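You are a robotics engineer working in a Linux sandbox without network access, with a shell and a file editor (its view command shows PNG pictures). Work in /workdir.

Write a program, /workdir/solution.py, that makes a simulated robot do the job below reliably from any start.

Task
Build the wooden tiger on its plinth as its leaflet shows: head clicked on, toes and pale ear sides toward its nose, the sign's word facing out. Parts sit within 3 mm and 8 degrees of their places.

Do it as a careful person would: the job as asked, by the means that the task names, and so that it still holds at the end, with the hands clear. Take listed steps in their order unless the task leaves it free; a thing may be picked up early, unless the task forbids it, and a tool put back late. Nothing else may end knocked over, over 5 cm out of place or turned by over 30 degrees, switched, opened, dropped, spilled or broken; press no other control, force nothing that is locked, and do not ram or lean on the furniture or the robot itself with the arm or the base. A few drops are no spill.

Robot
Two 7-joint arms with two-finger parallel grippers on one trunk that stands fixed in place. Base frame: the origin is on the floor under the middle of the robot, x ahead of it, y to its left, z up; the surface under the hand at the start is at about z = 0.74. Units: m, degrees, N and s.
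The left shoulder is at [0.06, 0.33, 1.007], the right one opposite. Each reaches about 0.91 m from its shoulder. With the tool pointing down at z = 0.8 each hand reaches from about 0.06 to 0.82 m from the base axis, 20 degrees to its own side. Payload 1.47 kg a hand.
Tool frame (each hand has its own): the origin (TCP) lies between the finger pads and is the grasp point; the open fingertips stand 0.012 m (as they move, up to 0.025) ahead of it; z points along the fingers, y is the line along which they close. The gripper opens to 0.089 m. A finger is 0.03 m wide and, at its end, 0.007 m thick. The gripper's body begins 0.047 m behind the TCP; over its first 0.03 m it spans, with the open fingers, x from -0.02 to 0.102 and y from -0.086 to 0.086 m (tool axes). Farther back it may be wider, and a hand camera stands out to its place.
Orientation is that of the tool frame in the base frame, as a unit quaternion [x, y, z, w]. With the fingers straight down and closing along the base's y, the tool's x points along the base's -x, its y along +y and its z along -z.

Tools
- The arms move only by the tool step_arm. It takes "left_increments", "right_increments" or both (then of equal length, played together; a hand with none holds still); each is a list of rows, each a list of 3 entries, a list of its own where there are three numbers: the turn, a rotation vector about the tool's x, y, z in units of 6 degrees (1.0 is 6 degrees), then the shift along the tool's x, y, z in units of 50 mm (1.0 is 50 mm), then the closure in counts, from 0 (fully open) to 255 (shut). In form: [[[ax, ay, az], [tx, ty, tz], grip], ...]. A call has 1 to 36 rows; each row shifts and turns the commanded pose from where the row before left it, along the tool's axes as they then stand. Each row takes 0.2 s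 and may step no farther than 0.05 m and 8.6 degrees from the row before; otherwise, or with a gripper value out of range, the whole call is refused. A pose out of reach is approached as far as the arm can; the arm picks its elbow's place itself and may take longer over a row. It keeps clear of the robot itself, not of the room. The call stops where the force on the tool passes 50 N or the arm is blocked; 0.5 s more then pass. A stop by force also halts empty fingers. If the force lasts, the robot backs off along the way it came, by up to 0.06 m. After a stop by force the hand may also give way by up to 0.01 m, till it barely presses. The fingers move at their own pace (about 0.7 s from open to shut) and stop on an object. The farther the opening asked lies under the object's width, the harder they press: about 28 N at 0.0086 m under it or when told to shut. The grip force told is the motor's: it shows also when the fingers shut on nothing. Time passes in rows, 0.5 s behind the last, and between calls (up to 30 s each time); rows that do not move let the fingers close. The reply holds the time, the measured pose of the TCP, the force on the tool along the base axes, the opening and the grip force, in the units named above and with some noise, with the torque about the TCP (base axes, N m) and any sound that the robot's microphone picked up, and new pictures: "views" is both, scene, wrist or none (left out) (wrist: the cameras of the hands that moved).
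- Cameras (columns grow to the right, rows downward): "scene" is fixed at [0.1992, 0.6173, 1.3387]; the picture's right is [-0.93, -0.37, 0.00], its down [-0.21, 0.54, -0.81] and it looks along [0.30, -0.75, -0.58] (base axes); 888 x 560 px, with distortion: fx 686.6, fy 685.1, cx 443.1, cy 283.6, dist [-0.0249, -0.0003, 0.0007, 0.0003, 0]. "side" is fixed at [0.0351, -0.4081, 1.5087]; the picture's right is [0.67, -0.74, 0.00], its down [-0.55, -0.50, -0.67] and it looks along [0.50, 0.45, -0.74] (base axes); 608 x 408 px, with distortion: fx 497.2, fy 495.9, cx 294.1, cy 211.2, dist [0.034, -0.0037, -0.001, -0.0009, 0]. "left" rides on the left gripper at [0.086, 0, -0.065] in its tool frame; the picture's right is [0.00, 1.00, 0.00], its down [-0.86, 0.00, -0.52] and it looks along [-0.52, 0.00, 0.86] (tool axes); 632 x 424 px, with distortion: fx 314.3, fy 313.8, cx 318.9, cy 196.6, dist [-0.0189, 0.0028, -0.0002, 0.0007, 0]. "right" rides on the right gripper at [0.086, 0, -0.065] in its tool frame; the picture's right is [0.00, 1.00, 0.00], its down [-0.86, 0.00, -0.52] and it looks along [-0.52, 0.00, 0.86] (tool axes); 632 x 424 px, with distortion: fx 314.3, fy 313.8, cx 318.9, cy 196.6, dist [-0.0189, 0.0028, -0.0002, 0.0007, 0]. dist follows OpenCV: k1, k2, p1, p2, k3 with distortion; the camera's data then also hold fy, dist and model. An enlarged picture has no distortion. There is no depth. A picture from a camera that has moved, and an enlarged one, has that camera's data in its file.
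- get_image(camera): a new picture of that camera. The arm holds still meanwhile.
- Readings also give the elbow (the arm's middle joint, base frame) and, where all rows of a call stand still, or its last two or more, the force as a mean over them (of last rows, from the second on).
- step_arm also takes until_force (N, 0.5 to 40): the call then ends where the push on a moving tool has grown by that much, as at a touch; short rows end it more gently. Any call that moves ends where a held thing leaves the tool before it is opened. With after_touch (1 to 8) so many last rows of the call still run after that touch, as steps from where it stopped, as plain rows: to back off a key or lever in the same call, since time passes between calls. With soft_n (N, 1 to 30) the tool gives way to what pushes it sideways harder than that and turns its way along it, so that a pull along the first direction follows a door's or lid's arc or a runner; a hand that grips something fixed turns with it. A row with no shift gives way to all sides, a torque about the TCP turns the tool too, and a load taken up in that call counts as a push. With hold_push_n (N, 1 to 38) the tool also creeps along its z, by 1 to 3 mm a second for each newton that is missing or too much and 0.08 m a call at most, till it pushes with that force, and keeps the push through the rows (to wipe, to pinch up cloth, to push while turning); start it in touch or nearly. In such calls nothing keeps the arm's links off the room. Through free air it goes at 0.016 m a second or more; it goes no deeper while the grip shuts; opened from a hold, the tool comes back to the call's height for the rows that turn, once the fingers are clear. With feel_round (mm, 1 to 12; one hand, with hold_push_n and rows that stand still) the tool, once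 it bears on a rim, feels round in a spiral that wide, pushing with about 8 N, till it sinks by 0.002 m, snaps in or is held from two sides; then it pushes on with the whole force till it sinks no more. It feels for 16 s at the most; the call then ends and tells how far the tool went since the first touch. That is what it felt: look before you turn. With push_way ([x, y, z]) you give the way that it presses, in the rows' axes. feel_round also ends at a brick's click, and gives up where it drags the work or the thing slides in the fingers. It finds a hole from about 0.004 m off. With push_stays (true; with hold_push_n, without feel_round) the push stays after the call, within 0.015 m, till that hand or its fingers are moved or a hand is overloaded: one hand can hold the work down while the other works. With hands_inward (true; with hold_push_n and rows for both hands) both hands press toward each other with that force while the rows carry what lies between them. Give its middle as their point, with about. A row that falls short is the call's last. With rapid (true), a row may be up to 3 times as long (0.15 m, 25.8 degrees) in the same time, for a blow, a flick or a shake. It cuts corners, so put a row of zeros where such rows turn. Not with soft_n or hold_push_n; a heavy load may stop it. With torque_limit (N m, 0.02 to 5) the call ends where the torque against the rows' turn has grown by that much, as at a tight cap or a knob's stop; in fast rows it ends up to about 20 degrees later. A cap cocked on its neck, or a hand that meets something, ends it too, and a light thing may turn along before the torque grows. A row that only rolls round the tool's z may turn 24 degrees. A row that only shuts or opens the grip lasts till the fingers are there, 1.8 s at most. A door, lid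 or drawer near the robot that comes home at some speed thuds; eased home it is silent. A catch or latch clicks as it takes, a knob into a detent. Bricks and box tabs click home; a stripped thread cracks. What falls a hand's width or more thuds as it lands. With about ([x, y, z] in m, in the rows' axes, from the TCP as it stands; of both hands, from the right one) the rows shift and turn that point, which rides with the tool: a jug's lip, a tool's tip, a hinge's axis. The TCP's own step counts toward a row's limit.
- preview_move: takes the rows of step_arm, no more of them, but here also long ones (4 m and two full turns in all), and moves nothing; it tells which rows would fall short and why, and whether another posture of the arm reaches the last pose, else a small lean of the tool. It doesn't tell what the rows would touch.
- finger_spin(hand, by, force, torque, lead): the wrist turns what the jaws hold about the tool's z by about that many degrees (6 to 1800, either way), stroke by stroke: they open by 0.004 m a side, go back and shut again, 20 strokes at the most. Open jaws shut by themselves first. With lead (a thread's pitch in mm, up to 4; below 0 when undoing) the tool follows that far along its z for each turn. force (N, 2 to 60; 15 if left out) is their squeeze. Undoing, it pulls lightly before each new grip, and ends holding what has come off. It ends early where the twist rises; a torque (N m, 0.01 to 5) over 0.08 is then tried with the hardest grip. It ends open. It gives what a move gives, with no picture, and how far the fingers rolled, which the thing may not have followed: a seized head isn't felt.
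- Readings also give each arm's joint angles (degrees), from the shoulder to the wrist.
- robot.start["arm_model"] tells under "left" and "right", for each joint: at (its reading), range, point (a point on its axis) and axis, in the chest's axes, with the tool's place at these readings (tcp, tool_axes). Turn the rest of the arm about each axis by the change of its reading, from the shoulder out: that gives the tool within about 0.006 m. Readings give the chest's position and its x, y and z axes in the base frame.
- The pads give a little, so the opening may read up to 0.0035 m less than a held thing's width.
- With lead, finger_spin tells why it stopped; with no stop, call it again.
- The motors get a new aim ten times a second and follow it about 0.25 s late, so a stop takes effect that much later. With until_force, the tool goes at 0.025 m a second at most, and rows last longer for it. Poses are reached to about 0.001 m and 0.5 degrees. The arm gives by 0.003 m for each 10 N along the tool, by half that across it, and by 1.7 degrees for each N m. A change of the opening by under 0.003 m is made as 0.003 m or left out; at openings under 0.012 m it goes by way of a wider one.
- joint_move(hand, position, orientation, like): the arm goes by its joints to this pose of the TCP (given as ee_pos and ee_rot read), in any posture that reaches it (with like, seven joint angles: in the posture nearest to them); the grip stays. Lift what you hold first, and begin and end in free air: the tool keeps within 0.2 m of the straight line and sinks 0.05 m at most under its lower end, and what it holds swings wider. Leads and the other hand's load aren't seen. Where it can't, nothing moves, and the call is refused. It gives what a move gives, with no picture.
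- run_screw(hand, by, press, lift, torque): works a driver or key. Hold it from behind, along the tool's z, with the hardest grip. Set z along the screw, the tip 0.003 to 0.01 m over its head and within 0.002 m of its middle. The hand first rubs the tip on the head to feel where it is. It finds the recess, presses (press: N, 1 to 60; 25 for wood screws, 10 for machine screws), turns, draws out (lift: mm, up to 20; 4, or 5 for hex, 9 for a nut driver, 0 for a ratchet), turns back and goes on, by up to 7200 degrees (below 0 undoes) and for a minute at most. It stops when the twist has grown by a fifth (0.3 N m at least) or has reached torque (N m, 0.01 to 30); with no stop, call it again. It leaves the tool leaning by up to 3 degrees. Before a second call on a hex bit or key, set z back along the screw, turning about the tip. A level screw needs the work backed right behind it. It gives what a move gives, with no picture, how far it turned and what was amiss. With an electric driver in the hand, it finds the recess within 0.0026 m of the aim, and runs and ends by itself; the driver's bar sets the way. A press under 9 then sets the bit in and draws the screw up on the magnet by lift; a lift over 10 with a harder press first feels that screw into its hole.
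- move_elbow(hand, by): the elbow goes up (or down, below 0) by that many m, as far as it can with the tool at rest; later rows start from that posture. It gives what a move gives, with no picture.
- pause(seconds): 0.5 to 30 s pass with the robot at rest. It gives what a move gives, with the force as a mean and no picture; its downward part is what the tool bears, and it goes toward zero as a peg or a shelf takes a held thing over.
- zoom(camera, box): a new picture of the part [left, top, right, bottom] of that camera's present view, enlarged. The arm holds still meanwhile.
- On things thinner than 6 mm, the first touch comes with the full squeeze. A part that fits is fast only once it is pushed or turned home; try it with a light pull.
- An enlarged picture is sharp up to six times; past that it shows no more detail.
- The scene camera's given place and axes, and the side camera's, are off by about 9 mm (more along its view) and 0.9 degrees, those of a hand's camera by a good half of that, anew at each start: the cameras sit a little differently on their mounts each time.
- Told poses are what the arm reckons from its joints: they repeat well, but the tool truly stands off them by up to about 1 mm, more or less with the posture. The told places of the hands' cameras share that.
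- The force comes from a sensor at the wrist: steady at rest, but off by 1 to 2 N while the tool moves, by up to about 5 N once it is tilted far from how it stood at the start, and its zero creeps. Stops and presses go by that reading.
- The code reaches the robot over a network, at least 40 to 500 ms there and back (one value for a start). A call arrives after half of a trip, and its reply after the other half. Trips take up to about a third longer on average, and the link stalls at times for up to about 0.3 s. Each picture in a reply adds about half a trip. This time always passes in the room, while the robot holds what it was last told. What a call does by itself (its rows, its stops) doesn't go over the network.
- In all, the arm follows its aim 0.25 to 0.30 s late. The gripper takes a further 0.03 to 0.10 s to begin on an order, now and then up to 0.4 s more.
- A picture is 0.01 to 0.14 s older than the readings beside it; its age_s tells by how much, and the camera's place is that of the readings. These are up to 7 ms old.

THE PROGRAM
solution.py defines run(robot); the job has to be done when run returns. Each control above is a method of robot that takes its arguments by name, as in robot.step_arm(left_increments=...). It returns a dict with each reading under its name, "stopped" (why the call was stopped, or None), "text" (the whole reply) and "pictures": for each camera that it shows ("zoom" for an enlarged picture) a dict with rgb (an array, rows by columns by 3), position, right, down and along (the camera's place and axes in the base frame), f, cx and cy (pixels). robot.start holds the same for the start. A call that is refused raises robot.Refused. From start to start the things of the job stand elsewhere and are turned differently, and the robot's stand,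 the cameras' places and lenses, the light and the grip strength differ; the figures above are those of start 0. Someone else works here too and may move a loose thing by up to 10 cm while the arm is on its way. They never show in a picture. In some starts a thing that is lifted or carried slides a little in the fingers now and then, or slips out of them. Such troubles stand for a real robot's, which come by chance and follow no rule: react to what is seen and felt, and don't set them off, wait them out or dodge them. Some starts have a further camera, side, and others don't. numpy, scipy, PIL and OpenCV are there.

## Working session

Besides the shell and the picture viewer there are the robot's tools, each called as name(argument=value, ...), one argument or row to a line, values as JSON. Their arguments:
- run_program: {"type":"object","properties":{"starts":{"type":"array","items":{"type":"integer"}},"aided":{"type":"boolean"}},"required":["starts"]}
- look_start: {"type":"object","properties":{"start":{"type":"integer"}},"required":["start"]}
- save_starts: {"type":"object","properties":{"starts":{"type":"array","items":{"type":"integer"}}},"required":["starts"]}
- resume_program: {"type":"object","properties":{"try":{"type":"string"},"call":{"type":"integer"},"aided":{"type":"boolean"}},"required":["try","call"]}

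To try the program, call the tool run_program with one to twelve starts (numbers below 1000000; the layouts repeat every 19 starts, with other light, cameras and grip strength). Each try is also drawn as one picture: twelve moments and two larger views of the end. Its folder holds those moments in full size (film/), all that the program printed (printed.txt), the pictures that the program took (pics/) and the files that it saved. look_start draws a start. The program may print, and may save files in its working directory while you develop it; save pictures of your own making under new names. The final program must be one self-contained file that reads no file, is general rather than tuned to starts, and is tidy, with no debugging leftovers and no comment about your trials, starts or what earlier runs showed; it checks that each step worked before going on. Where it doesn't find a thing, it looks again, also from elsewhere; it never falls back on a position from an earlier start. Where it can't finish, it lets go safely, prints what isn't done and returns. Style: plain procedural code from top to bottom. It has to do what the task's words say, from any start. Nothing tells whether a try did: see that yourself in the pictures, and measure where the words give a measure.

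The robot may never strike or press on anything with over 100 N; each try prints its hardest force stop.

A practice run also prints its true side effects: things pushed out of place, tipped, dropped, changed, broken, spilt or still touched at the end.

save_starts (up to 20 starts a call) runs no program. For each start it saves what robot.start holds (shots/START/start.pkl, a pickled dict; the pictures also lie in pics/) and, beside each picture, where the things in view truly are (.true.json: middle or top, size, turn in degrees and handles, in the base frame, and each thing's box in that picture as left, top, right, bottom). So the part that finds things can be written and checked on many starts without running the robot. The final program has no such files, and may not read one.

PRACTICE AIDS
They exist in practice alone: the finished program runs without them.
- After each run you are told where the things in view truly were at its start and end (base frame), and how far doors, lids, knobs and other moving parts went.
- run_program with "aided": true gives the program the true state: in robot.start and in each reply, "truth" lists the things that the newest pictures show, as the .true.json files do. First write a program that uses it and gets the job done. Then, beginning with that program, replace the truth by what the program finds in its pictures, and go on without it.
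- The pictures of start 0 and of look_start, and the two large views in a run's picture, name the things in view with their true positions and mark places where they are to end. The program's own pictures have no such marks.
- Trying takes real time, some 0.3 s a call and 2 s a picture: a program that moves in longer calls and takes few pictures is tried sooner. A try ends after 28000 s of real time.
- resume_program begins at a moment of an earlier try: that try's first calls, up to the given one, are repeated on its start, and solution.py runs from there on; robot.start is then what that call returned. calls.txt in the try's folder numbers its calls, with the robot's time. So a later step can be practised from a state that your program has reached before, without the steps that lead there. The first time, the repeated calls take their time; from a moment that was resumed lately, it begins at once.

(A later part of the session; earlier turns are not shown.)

View /tmp/a.png

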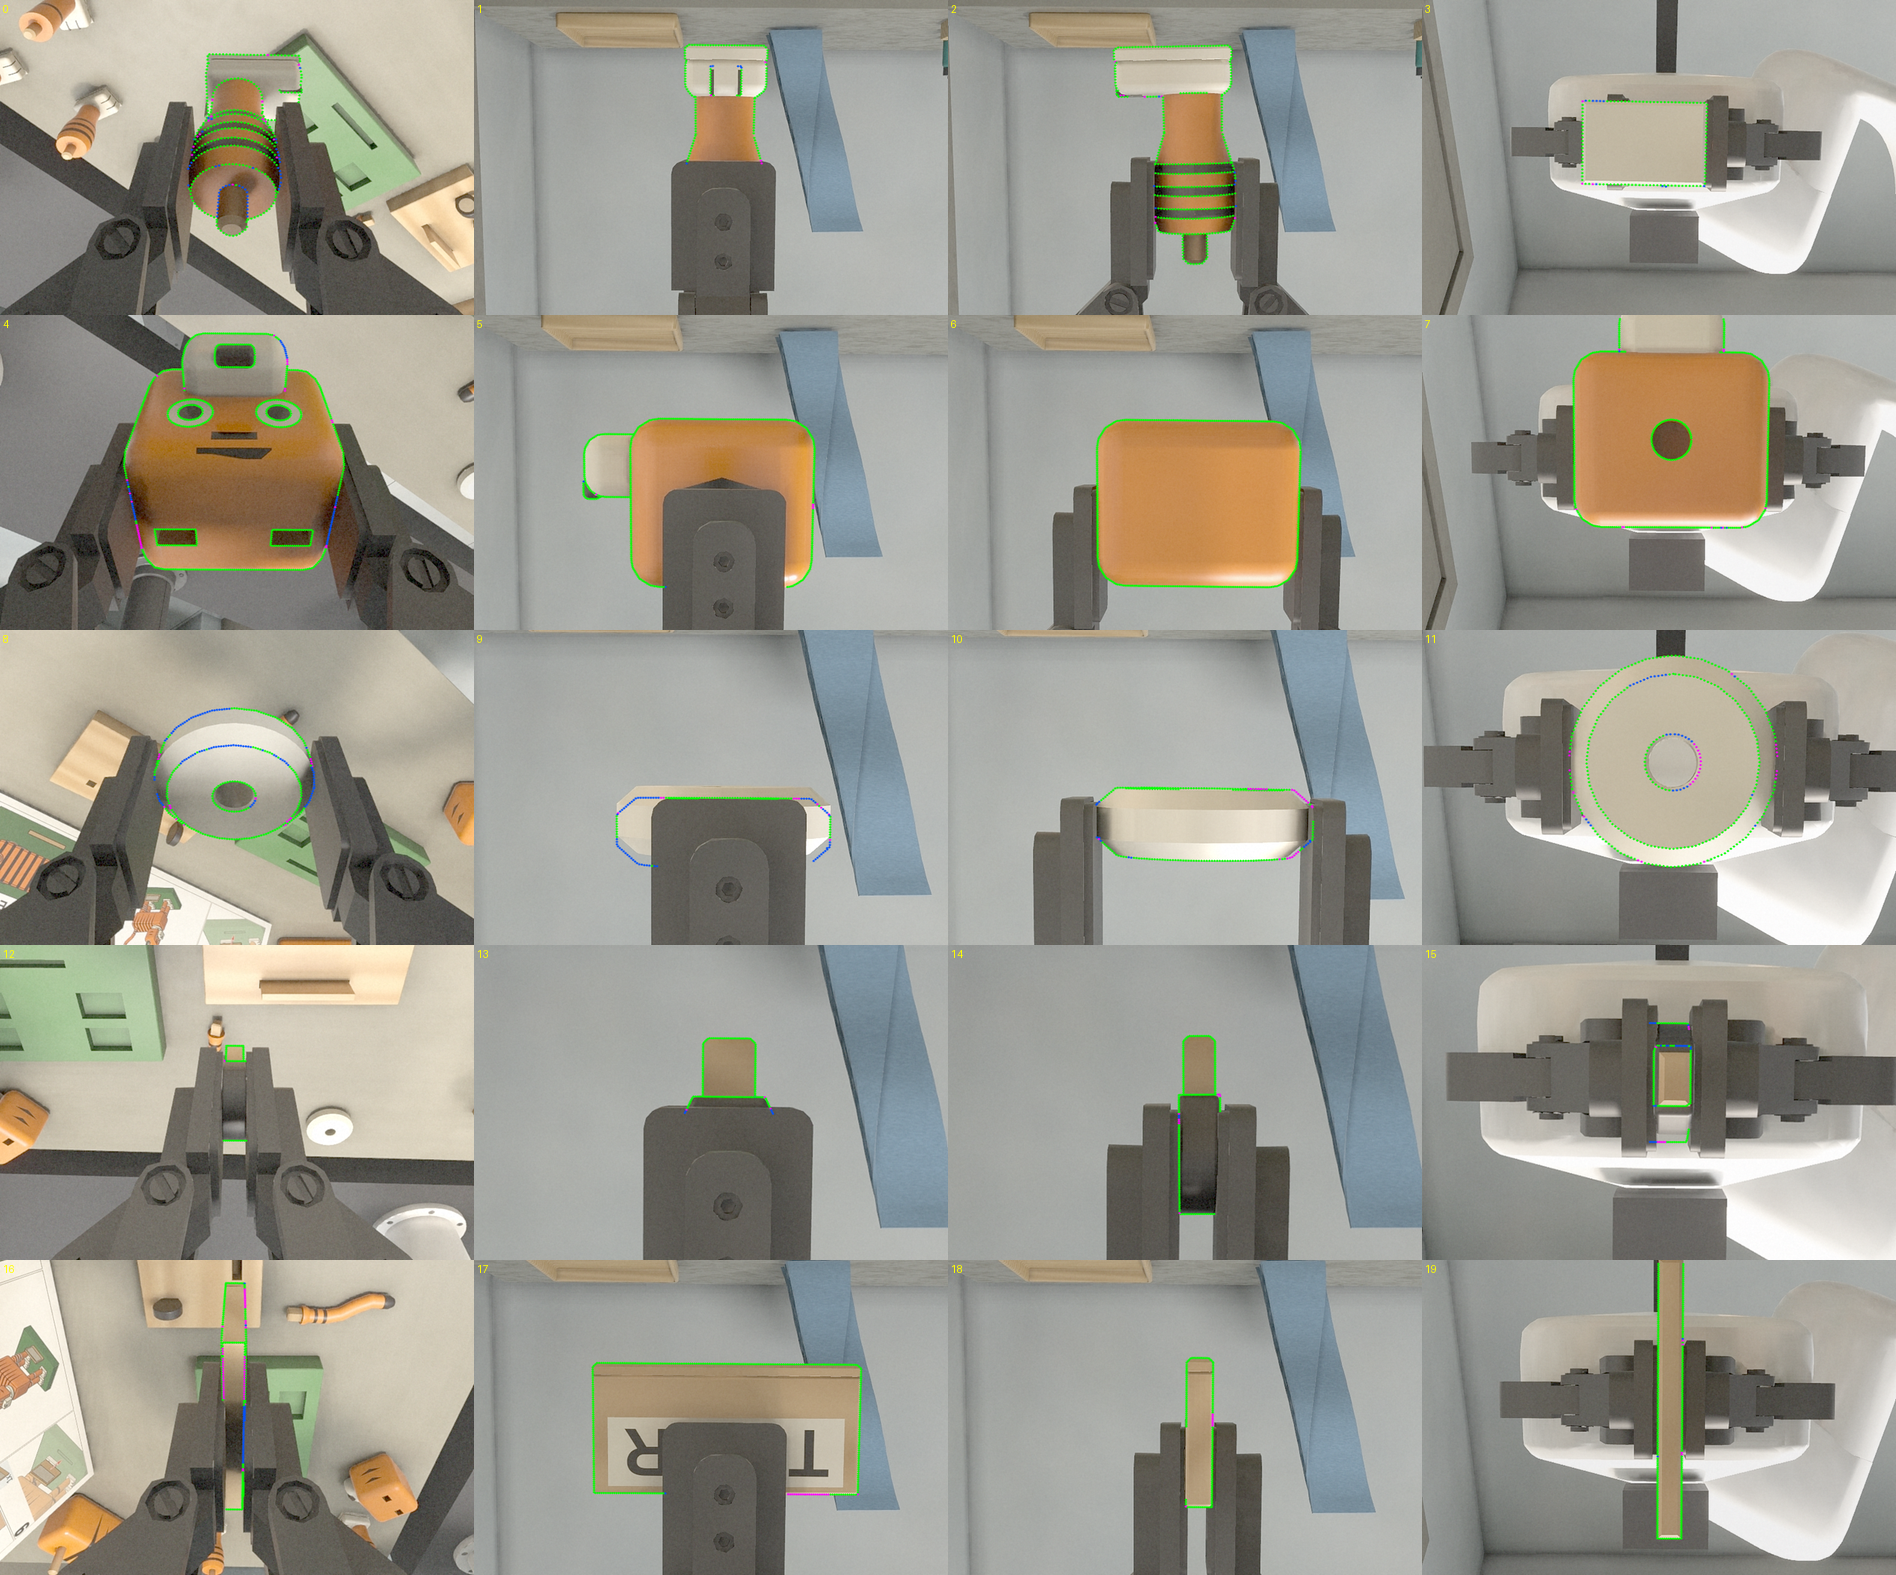

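```bash
cd /workdir; ls; ls dev runs; ls /tmp/*.pkl; cat dev/p0_head.py dev/p1_shapes.py dev/p2_hand.py
```

```text
dev
ortho.py
pics
runs
sheet.py
shots
show.py
solution.py
start0
truth.py
dev:
ba.py
base0.py
cal1.py
cal2.py
cal3.py
cal4.py
cal5.py
ex1.py
ex2.py
ex3.py
models_par.py
p0_head.py
p1_shapes.py
p2_hand.py
p3_fit.py
tools.py

runs:
002_start16
003_start4
004_start4
004_start5
005_start4
/tmp/cal3.pkl
/tmp/cal4.pkl
/tmp/mounts.pkl
"""Build the wooden tiger on its plinth, in the order of its leaflet."""
import itertools

import cv2
import numpy as np
from scipy.spatial import ConvexHull
from scipy.spatial.transform import Rotation

HANDS = ("left", "right")
X, Y, Z = np.eye(3)


# ---------------------------------------------------------------- poses

def pose(position=(0, 0, 0), axes=np.eye(3)):
    T = np.eye(4)
    T[:3, :3] = axes
    T[:3, 3] = position
    return T


def turn(vector):
    """Rotation matrix of a rotation vector in radians."""
    return cv2.Rodrigues(np.asarray(vector, float))[0]


def about(axis, degrees):
    return turn(np.asarray(axis) * np.radians(degrees))


def turn_vector(axes):
    return Rotation.from_matrix(axes).as_rotvec()


def inverse(T):
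    return pose(-T[:3, :3].T @ T[:3, 3], T[:3, :3].T)


def apply(T, points):
    return np.asarray(points) @ T[:3, :3].T + T[:3, 3]


def shifted(T, shift):
    return pose(T[:3, 3] + shift, T[:3, :3])


def nudged(T, twist, centre):
    """T, turned by twist[3:] about centre and shifted by twist[:3]."""
    R = turn(twist[3:])
    return pose(centre + twist[:3] - R @ centre, R) @ T


def apart(A, B, point=(0, 0, 0)):
    """Distance (m) at a point of their frame, and angle (degrees), between two poses."""
    angle = np.degrees(np.linalg.norm(turn_vector(A[:3, :3].T @ B[:3, :3])))
    return np.linalg.norm(apply(A, point) - apply(B, point)), angle


def heading(vector):
    return np.degrees(np.arctan2(vector[1], vector[0]))


def wrap(degrees):
    return (degrees + 180) % 360 - 180


def unit(vector):
    return vector / max(np.linalg.norm(vector), 1e-12)


def grid(*values):
    return np.array(list(itertools.product(*values)), float)


# ---------------------------------------------------------------- shapes
# A part is a list of coloured convex solids, given in mm. Its origin lies under
# its middle, z points up and the finished tiger looks along -x.

def solid(points, colour, mark=False):
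    """A convex solid. The rim of a mark shows even against the same colour."""
    points = np.asarray(points, float) / 1000
    planes = np.unique(ConvexHull(points).equations.round(7), axis=0)
    return {"points": points, "planes": planes, "colour": colour, "mark": mark}


def box(xs, ys, zs, radius=0.0):
    """Corner points of a box, whose edges may be rounded."""
    if not radius:
        return grid(xs, ys, zs)
    octant = np.array([unit(v) for v in grid(range(5), range(5), range(5)) if v.sum() == 4])
    core = grid(*[(low + radius, high - radius) for low, high in (xs, ys, zs)])
    signs = grid(*[(-1, 1)] * 3)
    return (core[:, None] + radius * signs[:, None] * octant).reshape(-1, 3)


def ring(radius, centre, axes=np.eye(3)):
    angles = np.linspace(0, 2 * np.pi, 24, endpoint=False)
    return radius * np.c_[np.cos(angles), np.sin(angles), 0 * angles] @ axes.T + centre


def turned(profile, x=0.0):
    """Stacked cones from rows of (height, radius, colour up to the next row)."""
    return [solid(np.r_[ring(r0, [x, 0, z0]), ring(r1, [x, 0, z1])], colour)
            for (z0, r0, colour), (z1, r1, _) in zip(profile, profile[1:])]


def spot(outline, normal, colour):
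    """A flat mark on a face: paint, a face's own rim, or the mouth of a hole."""
    lift = np.asarray(normal) * 0.04
    return solid(np.r_[outline + lift, outline - lift], colour, mark=True)


def patch(x, y, z, length, width, colour):
    return spot(grid((x - length / 2, x + length / 2), (y - width / 2, y + width / 2), [z]), Z, colour)


def tenon(length, width, height, colour):
    """A square peg with a chamfered lower end."""
    x, y = length / 2, width / 2
    points = np.r_[grid((-x, x), (-y, y), (1, height)), grid((1 - x, x - 1), (1 - y, y - 1), [0])]
    return solid(points, colour)


def fingertip(gap):
    """How far the fingertips stand ahead of the TCP at this opening."""
    return np.sqrt(0.055 ** 2 - (gap / 2 - 0.0089) ** 2) - 0.030


def finger_shape(gap):
    """Both fingers with their links, in the tool frame."""
    tip, half = fingertip(gap) * 1000, gap * 500
    swing = np.arcsin((half - 8.9) / 55)
    elbow_y, elbow_z = 35 + 52 * np.sin(swing + 0.5), -82 + 52 * np.cos(swing + 0.5)
    solids = []
    for side in (-1, 1):
        pad = np.r_[grid((-15.5, 15.5), (half, half + 7), (tip - 42, tip - 3)),
                    grid((-12.5, 12.5), (half, half + 7), [tip])]
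        back = grid((-8.5, 8.5), (half + 7, half + 13.5), (tip - 42, tip - 8))
        link = np.r_[grid((-14, 14), (half + 2, half + 18), (tip - 52, tip - 41)),
                     grid((-8, 8), [elbow_y + 3], (elbow_z - 6, elbow_z + 9)), grid((-14, 14), (12, 45), [-75])]
        solids += [solid(points * (1, side, 1), "black") for points in (pad, back, link)]
    return solids
```

```bash
cd /workdir; cat dev/p3_fit.py; cat dev/models_par.py
```

```text
# ---------------------------------------------------------------- fitting shapes to pictures

# Redness, greenness and darkness that each colour has against the bare table.
TINTS = {"orange": (1, 0, 0), "wood": (0.5, 0, 0), "green": (-0.2, 1, 0), "white": (0, 0, -0.2),
         "black": (0, 0, 1), "hole": (0.6, 0, 1), "pocket": (-0.2, 1, 0), None: (0, 0, 0)}


def camera_of(view):
    """The camera's pose in the base frame, with the correction found for its mount."""
    return view["told"] @ view["mount"]


def project(view, points):
    local = apply(inverse(camera_of(view)), points)
    depth = np.maximum(local[..., 2], 1e-3)
    return local[..., :2] / depth[..., None] * view["f"] + view["centre"], depth


def rays(view, pixels):
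    """Directions through pixels, scaled to unit depth."""
    flat = (np.asarray(pixels, float) - view["centre"]) / view["f"]
    return np.c_[flat, np.ones(len(flat))] @ camera_of(view)[:3, :3].T


def in_picture(view, pixels, margin=0):
    height, width = view["rgb"].shape[:2]
    return ((pixels >= margin) & (pixels <= (width - 1 - margin, height - 1 - margin))).all(-1)


def first_hits(view, pixels, placed):
    """For each pixel the index and depth of the nearest of the (solid, pose) pairs, or -1."""
    origin, directions = camera_of(view)[:3, 3], rays(view, pixels)
    index, depth = np.full(len(pixels), -1), np.full(len(pixels), np.inf)
    for k, (body, T) in enumerate(placed):
        outline = project(view, apply(T, body["points"]))[0]
        near = np.flatnonzero(((pixels >= outline.min(0)) & (pixels <= outline.max(0))).all(1))
        if not len(near):
            continue
        normals = body["planes"][:, :3] @ T[:3, :3].T
        outside = normals @ (origin - T[:3, 3]) + body["planes"][:, 3]
        slope = directions[near] @ normals.T
        cross = -outside / np.where(np.abs(slope) < 1e-12, 1e-12, slope)
        enter = np.where(slope < 0, cross, 0).max(1)
        leave = np.where(slope >= 0, cross, np.inf).min(1)
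        hit = (enter < leave) & (enter < depth[near])
        index[near[hit]], depth[near[hit]] = k, enter[hit]
    return index, depth


def outline_samples(view, solids, T, others, count):
    """Visible points on a shape's edges: place, outward direction in the picture, change of tint."""
    loops = []
    for body in solids:
        points = apply(T, body["points"])
        pixels = project(view, points)[0]
        order = cv2.convexHull(pixels.astype(np.float32), returnPoints=False)[:, 0]
        order = np.r_[order, order[0]]
        steps = np.diff(pixels[order], axis=0)
        loops.append((points[order], steps, np.r_[0, np.cumsum(np.linalg.norm(steps, axis=1))]))
    spacing = max(2.5, sum(run[-1] for _, _, run in loops) / count)
    places, outward, owner = [], [], []
    for k, (points, steps, run) in enumerate(loops):
        along = np.arange(spacing / 2, run[-1], spacing)
        side = np.searchsorted(run, along) - 1
        length = np.diff(run)[side, None]
        places.append(points[side] + (along - run[side])[:, None] / length * (points[side + 1] - points[side]))
        outward.append(steps[side][:, ::-1] * (1, -1) / length)
        owner.append(np.full(len(along), k))
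    places, outward, owner = np.concatenate(places), np.concatenate(outward), np.concatenate(owner)
    pixels, depth = project(view, places)
    placed = [(body, T) for body in solids] + others
    colours = np.array([body["colour"] for body, _ in placed] + [None])
    marks = np.array([body["mark"] for body, _ in placed] + [False])
    hits, hit_depth = first_hits(view, np.r_[pixels - outward, pixels + 2 * outward], placed)
    inner, outer = np.split(hits, 2)
    behind = hit_depth[len(pixels):] - depth
    keep = in_picture(view, pixels, 4) & (inner == owner) & (behind > -0.002)
    keep &= (colours[outer] != colours[owner]) | marks[owner] | (behind > 0.008)
    tints = np.array([TINTS[colour] for colour in colours], float)
    return places[keep], outward[keep], (tints[owner] - tints[outer])[keep]


def edge_strength(view, pixels, outward, tint, half):
    """How much each step along the outward lines looks like the expected edge."""
    steps = np.arange(-half - 3, half + 4, dtype=float)
    lines = pixels[:, None] + steps[:, None] * outward[:, None]
    across = outward[:, None, ::-1] * (1, -1)
    colour = sum(cv2.remap(view["smooth"], (lines + side * across).astype(np.float32), None, cv2.INTER_LINEAR,
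                           borderMode=cv2.BORDER_REPLICATE) for side in (-1.5, 0, 1.5)) / 3
    light = colour.sum(2) + 30
    red, green, blue = np.moveaxis(colour, 2, 0)
    tints = np.stack([(red - green) / light * 4, (2 * green - red - blue) / light * 2, -np.log(light)], 2)
    change = tints[:, :-6] - tints[:, 6:]
    size = np.linalg.norm(tint, axis=1, keepdims=True)
    agree = np.einsum("nkc,nc->nk", change, tint / np.maximum(size, 1e-6))
    gate = np.where(size > 0.25, np.clip(0.25 + agree * 5, 0.05, 1), 0.8)
    slope = np.linalg.norm(colour[:, 4:-2] - colour[:, 2:-4], axis=2)
    return slope, gate * slope / np.sqrt(light[:, 3:-3]) / 1.5


def edge_offsets(view, solids, T, others, reach, count=900):
    """Where the picture's edges lie against a shape's, within reach (m) of them.

    Gives the points, the way in which each was measured, its offset (m) and its weight.
    """
    places, outward, tint = outline_samples(view, solids, T, others, count)
    if len(places) < 3:
        return np.zeros((0, 3)), np.zeros((0, 3)), np.zeros(0), np.zeros(0)
    pixels, depth = project(view, places)
    window = max(reach * view["f"] / np.median(depth), 2.0)
    half = int(np.ceil(window)) + 1
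    slope, strength = edge_strength(view, pixels, outward, tint, half)
    steps = np.arange(1 - half, half)
    peak = (slope[:, 1:-1] >= slope[:, :-2]) & (slope[:, 1:-1] > slope[:, 2:])
    strength = np.minimum(strength[:, 1:-1], 3) * peak
    best = (strength * np.exp(-1.5 * (steps / window) ** 2)).argmax(1)
    rows = np.arange(len(best))
    before, top, after = (slope[rows, best + k] for k in range(3))
    offset = steps[best] + np.clip(0.5 * (after - before) / np.maximum(2 * top - before - after, 1e-6), -0.5, 0.5)
    weight = np.clip((strength[rows, best] - 0.15) / 0.6, 0, 1)
    axes = camera_of(view)[:3, :3]
    flat = (pixels - view["centre"]) / view["f"]
    ways = np.c_[outward, -(outward * flat).sum(1)] @ axes.T
    return places, ways, offset * depth / view["f"], weight


def reaches(first):
    """Shrinking search distances for a fit."""
    return [max(first * 0.65 ** k, 0.0006) for k in range(3 + int(np.log(first / 0.0006) / np.log(1 / 0.65)))]


def solve(slopes, offsets, weights, scale, stiffness, pull):
    """Robust least squares with a Gaussian prior."""
    step = np.zeros(slopes.shape[1])
    for widen in (4, 2, 1, 1, 1):
        robust = weights / (1 + ((offsets - slopes @ step) / (scale * widen)) ** 2) ** 2 / scale ** 2
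        step = np.linalg.solve(slopes.T @ (slopes * robust[:, None]) + stiffness,
                               slopes.T @ (robust * offsets) + stiffness @ pull)
    return step


def prior(shift, degrees, axes=np.eye(3)):
    """Stiffness of a pose that is known to within these amounts along and about the given axes."""
    sigma = np.r_[np.broadcast_to(shift, 3), np.radians(np.broadcast_to(degrees, 3))]
    both = np.kron(np.eye(2), axes)
    return both @ np.diag(sigma ** -2.0) @ both.T


def fit(solids, sightings, start, stiffness, reach):
    """Refine a pose on the pictures' edges.

    A sighting is (view, frame, others): the pose is sought in that frame, and the
    (solid, pose) pairs of others may hide it. Gives the pose and the share of its
    visible edges that the pictures bear out.
    """
    middle = np.concatenate([body["points"] for body in solids]).mean(0)
    T = start
    for window in reaches(reach):
        centre = apply(T, middle)
        slopes, offsets, weights, close = [], [], [], []
        for view, frame, others in sightings:
            places, ways, offset, weight = edge_offsets(view, solids, frame @ T, others, window)
            places, ways = apply(inverse(frame), places), ways @ frame[:3, :3]
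            slopes.append(np.c_[ways, np.cross(places - centre, ways)])
            offsets.append(offset)
            weights.append(weight * 40 / max(len(weight), 100))
            pixel = project(view, apply(frame, centre))[1] / view["f"]
            close.append((np.abs(offset) < 0.0003 + 0.6 * pixel) * np.minimum(2 * weight, 1))
        pull = np.r_[apply(start, middle) - centre, turn_vector(start[:3, :3] @ T[:3, :3].T)]
        step = solve(*map(np.concatenate, (slopes, offsets, weights)), window / 2, stiffness, pull)
        T = nudged(T, step, centre)
    close = np.concatenate(close)
    return T, close.sum() / max(len(close), 40)
D=dict(ph=22,pch=.6,lh=69,rH=15,fr2=9,pfx=-56.2,phx=40.5,pcy=14.7,pdy=17.1,pl=37,pw=25,sx=-0.5,sy=-40.5,sl=71,sw=7,ptl=199,ptw=114,
 ax=6,fz=14.5,fb=3.5,fr=3,toe=-10,toey=4,fr0=9,fr1=10,fb0=38,fb1=41,frb=9.8,ltop=59,lpr=4,
 h0=27,h1=37,h2=40,h3=44,h4=47,h5=51,h6=54,hr0=9,hr1=12.5,hr2=13.1,hr3=13.75,hr4=13.75,hr5=13.75,hr6=13.4,hr7=12,
 bh=52,br=7,nx=-47,nr=5,ntop=79,st0=-28,std=14.3,stw=5.5,tx=56,thl=9,thw=9,
 hl=25,hr=6.5,ex=4,ey=16.5,ehl=7,ehw=11,mz0=4,mz1=21,mw=14,mx=-37.5,mr=4,nsx=-39,nsw=5,nz0=16,nz1=22,eyy=13,eyz=27,eyr=6.3,eyp=3.2,hsr=5.3,
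 rr=24.4,rz0=3.5,rz1=11.5,rr0=19,rr1=19,rh=6,
 er=11.5,ez=22.5,et=4,ew=7.5,epr=7.5,epz=22.5,etab=11,
 lx=31,lz0=14,lz1=32.5,
 tp=12,tc=8,tc1=15,tc2=18.5,tr=6,ts0=22.5,ts1=25.5,ts2=31,ts3=34,tk0=35,tk1=46,tx1=3.5,tk2=58,tx2=13,tk3=67,tx3=20,tb=78,te0=84,te1=88,ter=4,
 stl=160,stw2=95,sth=17,ssx=0,ssy=-28,sex0=-55,sex1=-5,sex2=45,sey=25,shl=9,shw=9)
def build(D):
    globals().update(D)
    M={}
    M['plinth']=[solid(np.r_[box((-100,100),(-57.5,57.5),(0,ph-pch)),grid((pch-100,100-pch),(pch-57.5,57.5-pch),[ph])],'green'),patch(0,0,ph-.02,200-pch,115-pch,'green'),patch(sx,sy,ph,sl,sw,'pocket')]+[patch(x,pcy+s*pdy,ph,pl,pw,'pocket') for x in(pfx,phx) for s in(-1,1)]
    paw=[tenon(36,24,fb,'white'),solid(box((-18,18),(-12,12),(fb-1,fz),fr),'white')]+[solid(box((-18.1,toe),(s*toey-.5,s*toey+.5),(6,fz+.1)),'black') for s in(-1,1)]
    def peg(r): return turned([(ltop,lpr,'wood'),(lh-1.5,lpr,'wood'),(lh,lpr-1.5,None)],ax)+[spot(ring(r,[ax,0,ltop]),Z,'orange')]
    M['front leg']=paw+turned([(fz,fr0,'orange'),(fb0,frb,'black'),(fb1,frb+.05,'orange'),(ltop,fr1,None)],ax)+peg(fr1)
    M['hind leg']=paw+turned([(fz,fr2,'orange'),(h0,hr0,'orange'),(h1,hr1,'black'),(h2,hr2,'orange'),(h3,hr3,'black'),(h4,hr4,'orange'),(h5,hr5,'black'),(h6,hr6,'orange'),(ltop,hr7,None)],ax)+peg(hr7)
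    M['body']=[solid(box((-70,70),(-28,28),(0,bh),br),'orange'),patch(tx,0,bh+.02,thl,thw,'hole')]+turned([(bh,nr,'wood'),(ntop-1.5,nr,'wood'),(ntop,nr-1.5,None)],nx)+[patch(st0+k*std,0,bh,stw,42,'black') for k in range(7)]
    F=about(Y,90)
    M['head']=[solid(box((-hl,hl),(-28,28),(0,46),hr),'orange'),solid(box((mx,-18),(-mw,mw),(mz0,mz1),mr),'white'),solid(box((nsx,nsx+5),(-nsw,nsw),(nz0,nz1),1.5),'black'),spot(ring(hsr,[0,0,0]),Z,'hole')]
    for s in(-1,1): M['head']+=[patch(ex,s*ey,46,ehl,ehw,'hole'),spot(ring(eyr,[-hl,s*eyy,eyz],F),X,'white'),spot(ring(eyp,[-hl-.05,s*eyy,eyz],F),X,'black')]
    M['ruff']=turned([(0,rr0,'white'),(rz0,rr,'white'),(rz1,rr,'white'),(rH,rr1,None)])+[spot(ring(rr1,[0,0,rH]),Z,'white'),spot(ring(rh,[0,0,rH+.02]),Z,'black'),spot(ring(rr0,[0,0,0]),Z,'white'),spot(ring(rh,[0,0,-.02]),Z,'black')]
    disc=np.r_[ring(er,[-et,0,ez],F),ring(er,[et,0,ez],F),grid((-et,et),(-ew,ew),[etab])]
    M['ear']=[tenon(6,10,etab,'wood'),solid(disc,'black'),spot(ring(epr,[-et,0,epz],F),X,'white')]
    M['sign']=[tenon(70,6,34,'wood'),patch(0,0,34,69.5,5.5,'wood'),spot(grid((-lx,lx),[-3],(lz0,lz1)),Y,'white')]
    T=[tenon(8,8,tp,'wood')]+turned([(tp,tc,'orange'),(tc1,tc,'orange'),(tc2,tr,'orange'),(ts0,tr,'black'),(ts1,tr,'orange'),(ts2,tr,'black'),(ts3,tr,None)])
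    path=[(0,ts3,0),(0,tk0,9),(tx1,tk1,30),(tx2,tk2,38),(tx3,tk3,18),(tx3,tb,0)]
    R=[ring(tr,[x,0,z],about(Y,a)) for x,z,a in path]
    T+=[solid(np.r_[a,b],'orange') for a,b in zip(R,R[1:])]+turned([(tb,tr,'black'),(te0,tr,'black'),(te1,ter,None)],tx3)
    M['tail']=T
    M['stand']=[solid(box((-stl/2,stl/2),(-stw2/2,stw2/2),(0,sth)),'wood'),patch(0,0,sth-.02,stl-1,stw2-1,'wood'),patch(ssx,ssy,sth,71,7,'hole'),patch(sex0,sey,sth,7,11,'hole'),patch(sex1,sey,sth,7,11,'hole'),patch(sex2,sey,sth,shl,shw,'hole')]
    return M
```

```bash
cd /workdir; cat dev/base0.py; cat dev/tools.py; cat truth.py sheet.py; cat dev/ex3.py
```

```text
import numpy as np, cv2, time, pickle
from scipy.spatial.transform import Rotation as Rot
S={}
CAM_T=np.array([0.086,0,-0.065])
def pose(p,R):
    T=np.eye(4);T[:3,:3]=R;T[:3,3]=p;return T
def tool(h): return pose(S['r'][h+'_ee_pos'],Rot.from_quat(S['r'][h+'_ee_rot']).as_matrix())
def down(yaw,pitch=0):
    """tool x at azimuth yaw; pitch>0 tips fingers toward tool x"""
    return (Rot.from_euler('z',yaw,degrees=True)*Rot.from_euler('x',180,degrees=True)*Rot.from_euler('y',pitch,degrees=True)).as_matrix()
def call(name,**k):
    t=time.time()
    r=getattr(S['robot'],name)(**k)
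    if 'left_ee_pos' in r or 'right_ee_pos' in r: S['r'].update({a:b for a,b in r.items() if a!='pictures'})
    if r.get('stopped'): print('STOPPED',name,r['stopped'])
    if S.get('verbose'): print(name,round(time.time()-t,2),r['text'])
    return r
def rows_to(A,B,grip,step=0.045,ang=8.0):
    rv=Rot.from_matrix(A[:3,:3].T@B[:3,:3]).as_rotvec()
    d=B[:3,3]-A[:3,3]
    n=int(max(1,np.ceil(np.linalg.norm(d)/step),np.ceil(np.degrees(np.linalg.norm(rv))/ang)))
    rows=[]
    for i in range(n):
        R=A[:3,:3]@Rot.from_rotvec(rv*i/n).as_matrix()
        rows.append([list(np.degrees(rv)/n/6),list(R.T@d/n/0.05),grip])
    return rows
def move(h,B,**k):
    rows=rows_to(tool(h),B,S['grip'][h],k.pop('step',0.045))
    r=call('step_arm',**{h+'_increments':rows},**k)
    E=np.linalg.inv(B)@tool(h)
    print('move',h,len(rows),'err mm',np.round(E[:3,3]*1e3,1),'deg',np.round(np.degrees(Rot.from_matrix(E[:3,:3]).as_rotvec()),2),S['r'][h+'_joint angles'])
    return r
def grip(h,g):
    S['grip'][h]=g
    return call('step_arm',**{h+'_increments':[[[0,0,0],[0,0,0],g]]})
def init(robot):
    S.update(robot=robot,r=dict(robot.start),grip={'left':0,'right':0},shots=[])
    p=robot.start['pictures']
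    for h in('left','right'):
        c=p[h];S['cam'+h]=np.linalg.inv(tool(h))@pose(c['position'],np.array([c['right'],c['down'],c['along']]).T)
        S['K'+h]=(c['f'],c['cx'],c['cy'],c['rgb'].shape[1],c['rgb'].shape[0])
def view_pose(h,P,yaw,pitch,dist,up=8):
    R=down(yaw,pitch);C=S['cam'+h]
    d=C[:3,:3]@np.array([0,-np.sin(np.radians(up)),np.cos(np.radians(up))])
    return pose(np.array(P)-R@(C[:3,3]+d*dist),R)
def shot(h,tag,P=None,rad=None):
    if P is None:
        r=call('get_image',camera=h);p=r['pictures'][h]
    else:
        f,cx,cy,W,H=S['K'+h]
        q=(np.linalg.inv(tool(h)@S['cam'+h])@np.r_[P,1])[:3]
        u,v=f*q[0]/q[2]+cx,f*q[1]/q[2]+cy;s=f*rad/q[2]
        box=[max(0,u-s*1.45),max(0,v-s),min(W,u+s*1.45),min(H,v+s)]
        r=call('zoom',camera=h,box=[int(b) for b in box]);p=r['pictures']['zoom']
    S['shots'].append(dict(tag=tag,hand=h,tool=tool(h),gap=S['r'][h+'_finger_gap'],q=S['r'][h+'_joint angles'],pic=p))
    return p
def save():
    pickle.dump(S['shots'],open('shots.pkl','wb'))
def truth(name):
    return [t for t in S['robot'].start['truth'] if t['name']==name]
def rot(v): return cv2.Rodrigues(np.asarray(v,float))[0]
def fk(h,q):
    m=S['robot'].start['arm_model'][h];T=pose([0,0,1.007],np.eye(3));ax=[];pt=[]
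    for a,p,dq in zip(np.array(m['axis']),np.array(m['point']),np.radians(np.array(q)-m['at'])):
        ax.append(T[:3,:3]@a);pt.append(T[:3,:3]@p+T[:3,3])
        R=rot(a*dq);T=T@pose(p-R@p,R)
    T=T@pose(m['tcp'],np.array(m['tool_axes']).T)
    ax=np.array(ax);pt=np.array(pt)
    return T,np.vstack([np.cross(ax,T[:3,3]-pt).T,ax.T*0.3])
def ik(h,B):
    m=S['robot'].start['arm_model'][h];sg=1 if h=='right' else -1
    lo,hi=np.array(m['range']).T
    az=np.degrees(np.arctan2(B[1,3]+0.33*sg,B[0,3]-0.06))
    j7=(sg*(az-np.degrees(np.arctan2(B[1,0],B[0,0])))+180)%360-180
    q=np.array([sg*az,0,0,115,0,65,j7],float)
    for it in range(60):
        T,J=fk(h,q)
        e=np.r_[B[:3,3]-T[:3,3],0.3*Rot.from_matrix(B[:3,:3]@T[:3,:3].T).as_rotvec()]
        Ji=J.T@np.linalg.inv(J@J.T+1e-4*np.eye(6))
        g=np.zeros(7);g[2]=-0.3*q[2];g+=2*(np.clip(q,lo+20,hi-20)-q)
        dq=np.degrees(Ji@e)+(np.eye(7)-Ji@J)@g*(it<40)*0.5
        q=np.clip(q+dq*min(1,20/np.abs(dq).max()),lo+3,hi-3)
    return q if np.linalg.norm(e)<1e-3 else None
def jmove(h,B):
    q=ik(h,B)
    if q is None: print('no ik');return False
    t0=S['r']['time'];q0=np.array(S['r'][h+'_joint angles'])
    try: call('joint_move',hand=h,position=list(B[:3,3]),orientation=list(Rot.from_matrix(B[:3,:3]).as_quat()),like=list(q))
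    except S['robot'].Refused as e:
        print('refused',e);return False
    E=np.linalg.inv(B)@tool(h)
    print('jmove',h,'dt',round(S['r']['time']-t0,1),'dq',np.abs(q-q0).max().round(),'err mm',np.round(E[:3,3]*1e3,1),'deg',np.round(np.degrees(Rot.from_matrix(E[:3,:3]).as_rotvec()),2),S['r'][h+'_joint angles'],q.round())
    return True
import pickle,sys,os,time
sys.path.insert(0,'/workdir')
from sheet import sheet
import truth as TR
np.set_printoptions(precision=2,suppress=True,linewidth=170)
def mkview(p,mount=None):
    C=pose(p['position'],Rotation.from_matrix(np.array([p['right'],p['down'],p['along']]).T).as_matrix())
    rgb=p['rgb']
    if 'dist' in p:
        K=np.array([[p['f'],0,p['cx']],[0,p['fy'],p['cy']],[0,0,1]]);K2=K.copy();K2[1,1]=p['f']
        rgb=cv2.undistort(rgb,K,np.array(p['dist']),None,K2)
    return dict(told=C,mount=np.eye(4) if mount is None else mount,f=p['f'],centre=np.array([p['cx'],p['cy']]),rgb=rgb,smooth=cv2.GaussianBlur(rgb.astype('f4'),(0,0),0.8))
def overlay(view,items,others=[],gam=.7):
    im=(255*(view['rgb']/255.)**gam).astype('u1').copy()
    for solids,T in items:
        pl,ways,off,w=edge_offsets(view,solids,T,others,0.0008)
        px=project(view,pl)[0]
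        for p,o,ww in zip(px,off,w):
            c=(0,255,0) if ww>.3 and abs(o)<.0003 else (255,0,255) if ww>.3 else (0,80,255)
            cv2.circle(im,tuple((p*16).astype(int)),14,c,-1,cv2.LINE_AA,4)
    return im
def loadshots(r): return pickle.load(open(f'/workdir/runs/{r}/shots.pkl','rb'))
def desc(T): return np.r_[T[:3,3]*1e3,Rotation.from_matrix(T[:3,:3]).as_euler('ZYX',degrees=True)]
import json,glob,pickle
def things(s):
    T={}
    for f in glob.glob(f'/workdir/shots/{s}/pics/*.true.json'):
        for t in json.load(open(f))['things']:
            T[(t['name'],tuple(t['centre']))]=t
    return [T[k] for k in sorted(T)]
import sys, numpy as np
from PIL import Image, ImageDraw
def sheet(files, out, cols=3, w=None, labels=None):
    ims=[Image.open(f).convert('RGB') if isinstance(f,str) else Image.fromarray(f) for f in files]
    if w: ims=[i.resize((w,int(i.height*w/i.width)),Image.LANCZOS) for i in ims]
    W=max(i.width for i in ims);H=max(i.height for i in ims)
    rows=(len(ims)+cols-1)//cols
    S=Image.new('RGB',(W*cols,H*rows))
    for k,i in enumerate(ims):
        S.paste(i,((k%cols)*W,(k//cols)*H))
        t=labels[k] if labels else (files[k] if isinstance(files[k],str) else str(k))
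        ImageDraw.Draw(S).text(((k%cols)*W+3,(k//cols)*H+3),str(t)[-40:],fill=(255,255,0))
    S.save(out)
if __name__=='__main__':
    sheet(sys.argv[4:],sys.argv[1],int(sys.argv[2]),int(sys.argv[3]) or None)
def counts(w): return int(np.clip(255*(1-w/0.089),0,255))
def run(robot):
    init(robot)
    jmove('right',pose([0.35,-0.35,1.1],down(-90)))
    jmove('left',pose([0.4,0.1,1.0],down(0)))
    P=np.array([0.4,0.1,1.02])
    jmove('right',view_pose('right',P,-90,-67,0.27))
    for g in (0,64,128,192,230,255):
        r=grip('left',g);print(g,r['left_finger_gap'],r['time'])
        shot('right','fingerA%d'%g,P,.07);S['shots'][-1]['other']=tool('left');S['shots'][-1]['ogap']=r['left_finger_gap']
    jmove('left',pose([0.4,0.1,1.0],down(90)))
    for g in (255,230,192,128,64,0):
        r=grip('left',g);print(g,r['left_finger_gap'],r['time'])
        shot('right','fingerB%d'%g,P,.07);S['shots'][-1]['other']=tool('left');S['shots'][-1]['ogap']=r['left_finger_gap']
        shot('left','own%d'%g)
    shot('right','hand');S['shots'][-1]['other']=tool('left')
    jmove('left',pose([0.4,0.1,1.0],down(-90)))
    shot('right','hand');S['shots'][-1]['other']=tool('left')
    jmove('left',pose([0.4,0.1,1.0],down(0)))
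    shot('right','hand');S['shots'][-1]['other']=tool('left')
    for name,i,off,dyaw,z,w,rad in(('hind leg',1,.006,90,.80,.028,.05),('tiger body',0,0,0,.79,.056,.07),('tiger head',0,.007,0,.78,.056,.045),('neck ruff',0,0,0,.766,.046,.035),('tiger ear',0,0,90,.785,.008,.03),('name sign',0,0,0,.785,.006,.04)):
        t=truth(name)[i];c=np.array(t['centre']);a=np.radians(t['yaw'])
        c=c+off*np.array([np.cos(a),np.sin(a),0]);c[2]=z
        az=np.degrees(np.arctan2(c[1]-.33,c[0]-.06))
        yaw=min((t['yaw']+dyaw,t['yaw']+dyaw+180),key=lambda y:abs((y-az+180)%360-180))
        G=pose(c,down(yaw));U=G.copy();U[2,3]=0.95
        jmove('right',pose([0.35,-0.4,1.15],down(-90)))
        jmove('left',U);grip('left',counts(w+.025));move('left',G)
        r=grip('left',counts(w-.009));print(name,r['left_finger_gap'],r['left_grip_force'],r['left_ft_force'])
        move('left',U);r=call('pause',seconds=1);print(r['left_finger_gap'],r['left_ft_force'])
        shot('left','in '+name,tool('left')[:3,3]+[0,0,-.02],.05)
        for k,(y,p,vp) in enumerate(((0,0,-67),(90,0,-67),(90,-60,-97))):
            B=pose([0.4,0.1,1.0 if k<2 else 1.08],down(y,p));jmove('left',B)
            P=B[:3,3]+B[:3,2]*.03
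            if k!=1: jmove('right',view_pose('right',P,-90,vp,0.27))
            shot('right','show '+name,P,rad);S['shots'][-1]['other']=tool('left')
        jmove('right',pose([0.35,-0.4,1.15],down(-90)))
        jmove('left',U);G[2,3]+=.02;move('left',G);G[2,3]-=.02;r=move('left',G,until_force=5,step=.005);print(r['text'])
        grip('left',counts(w+.02));move('left',U)
        save()
```

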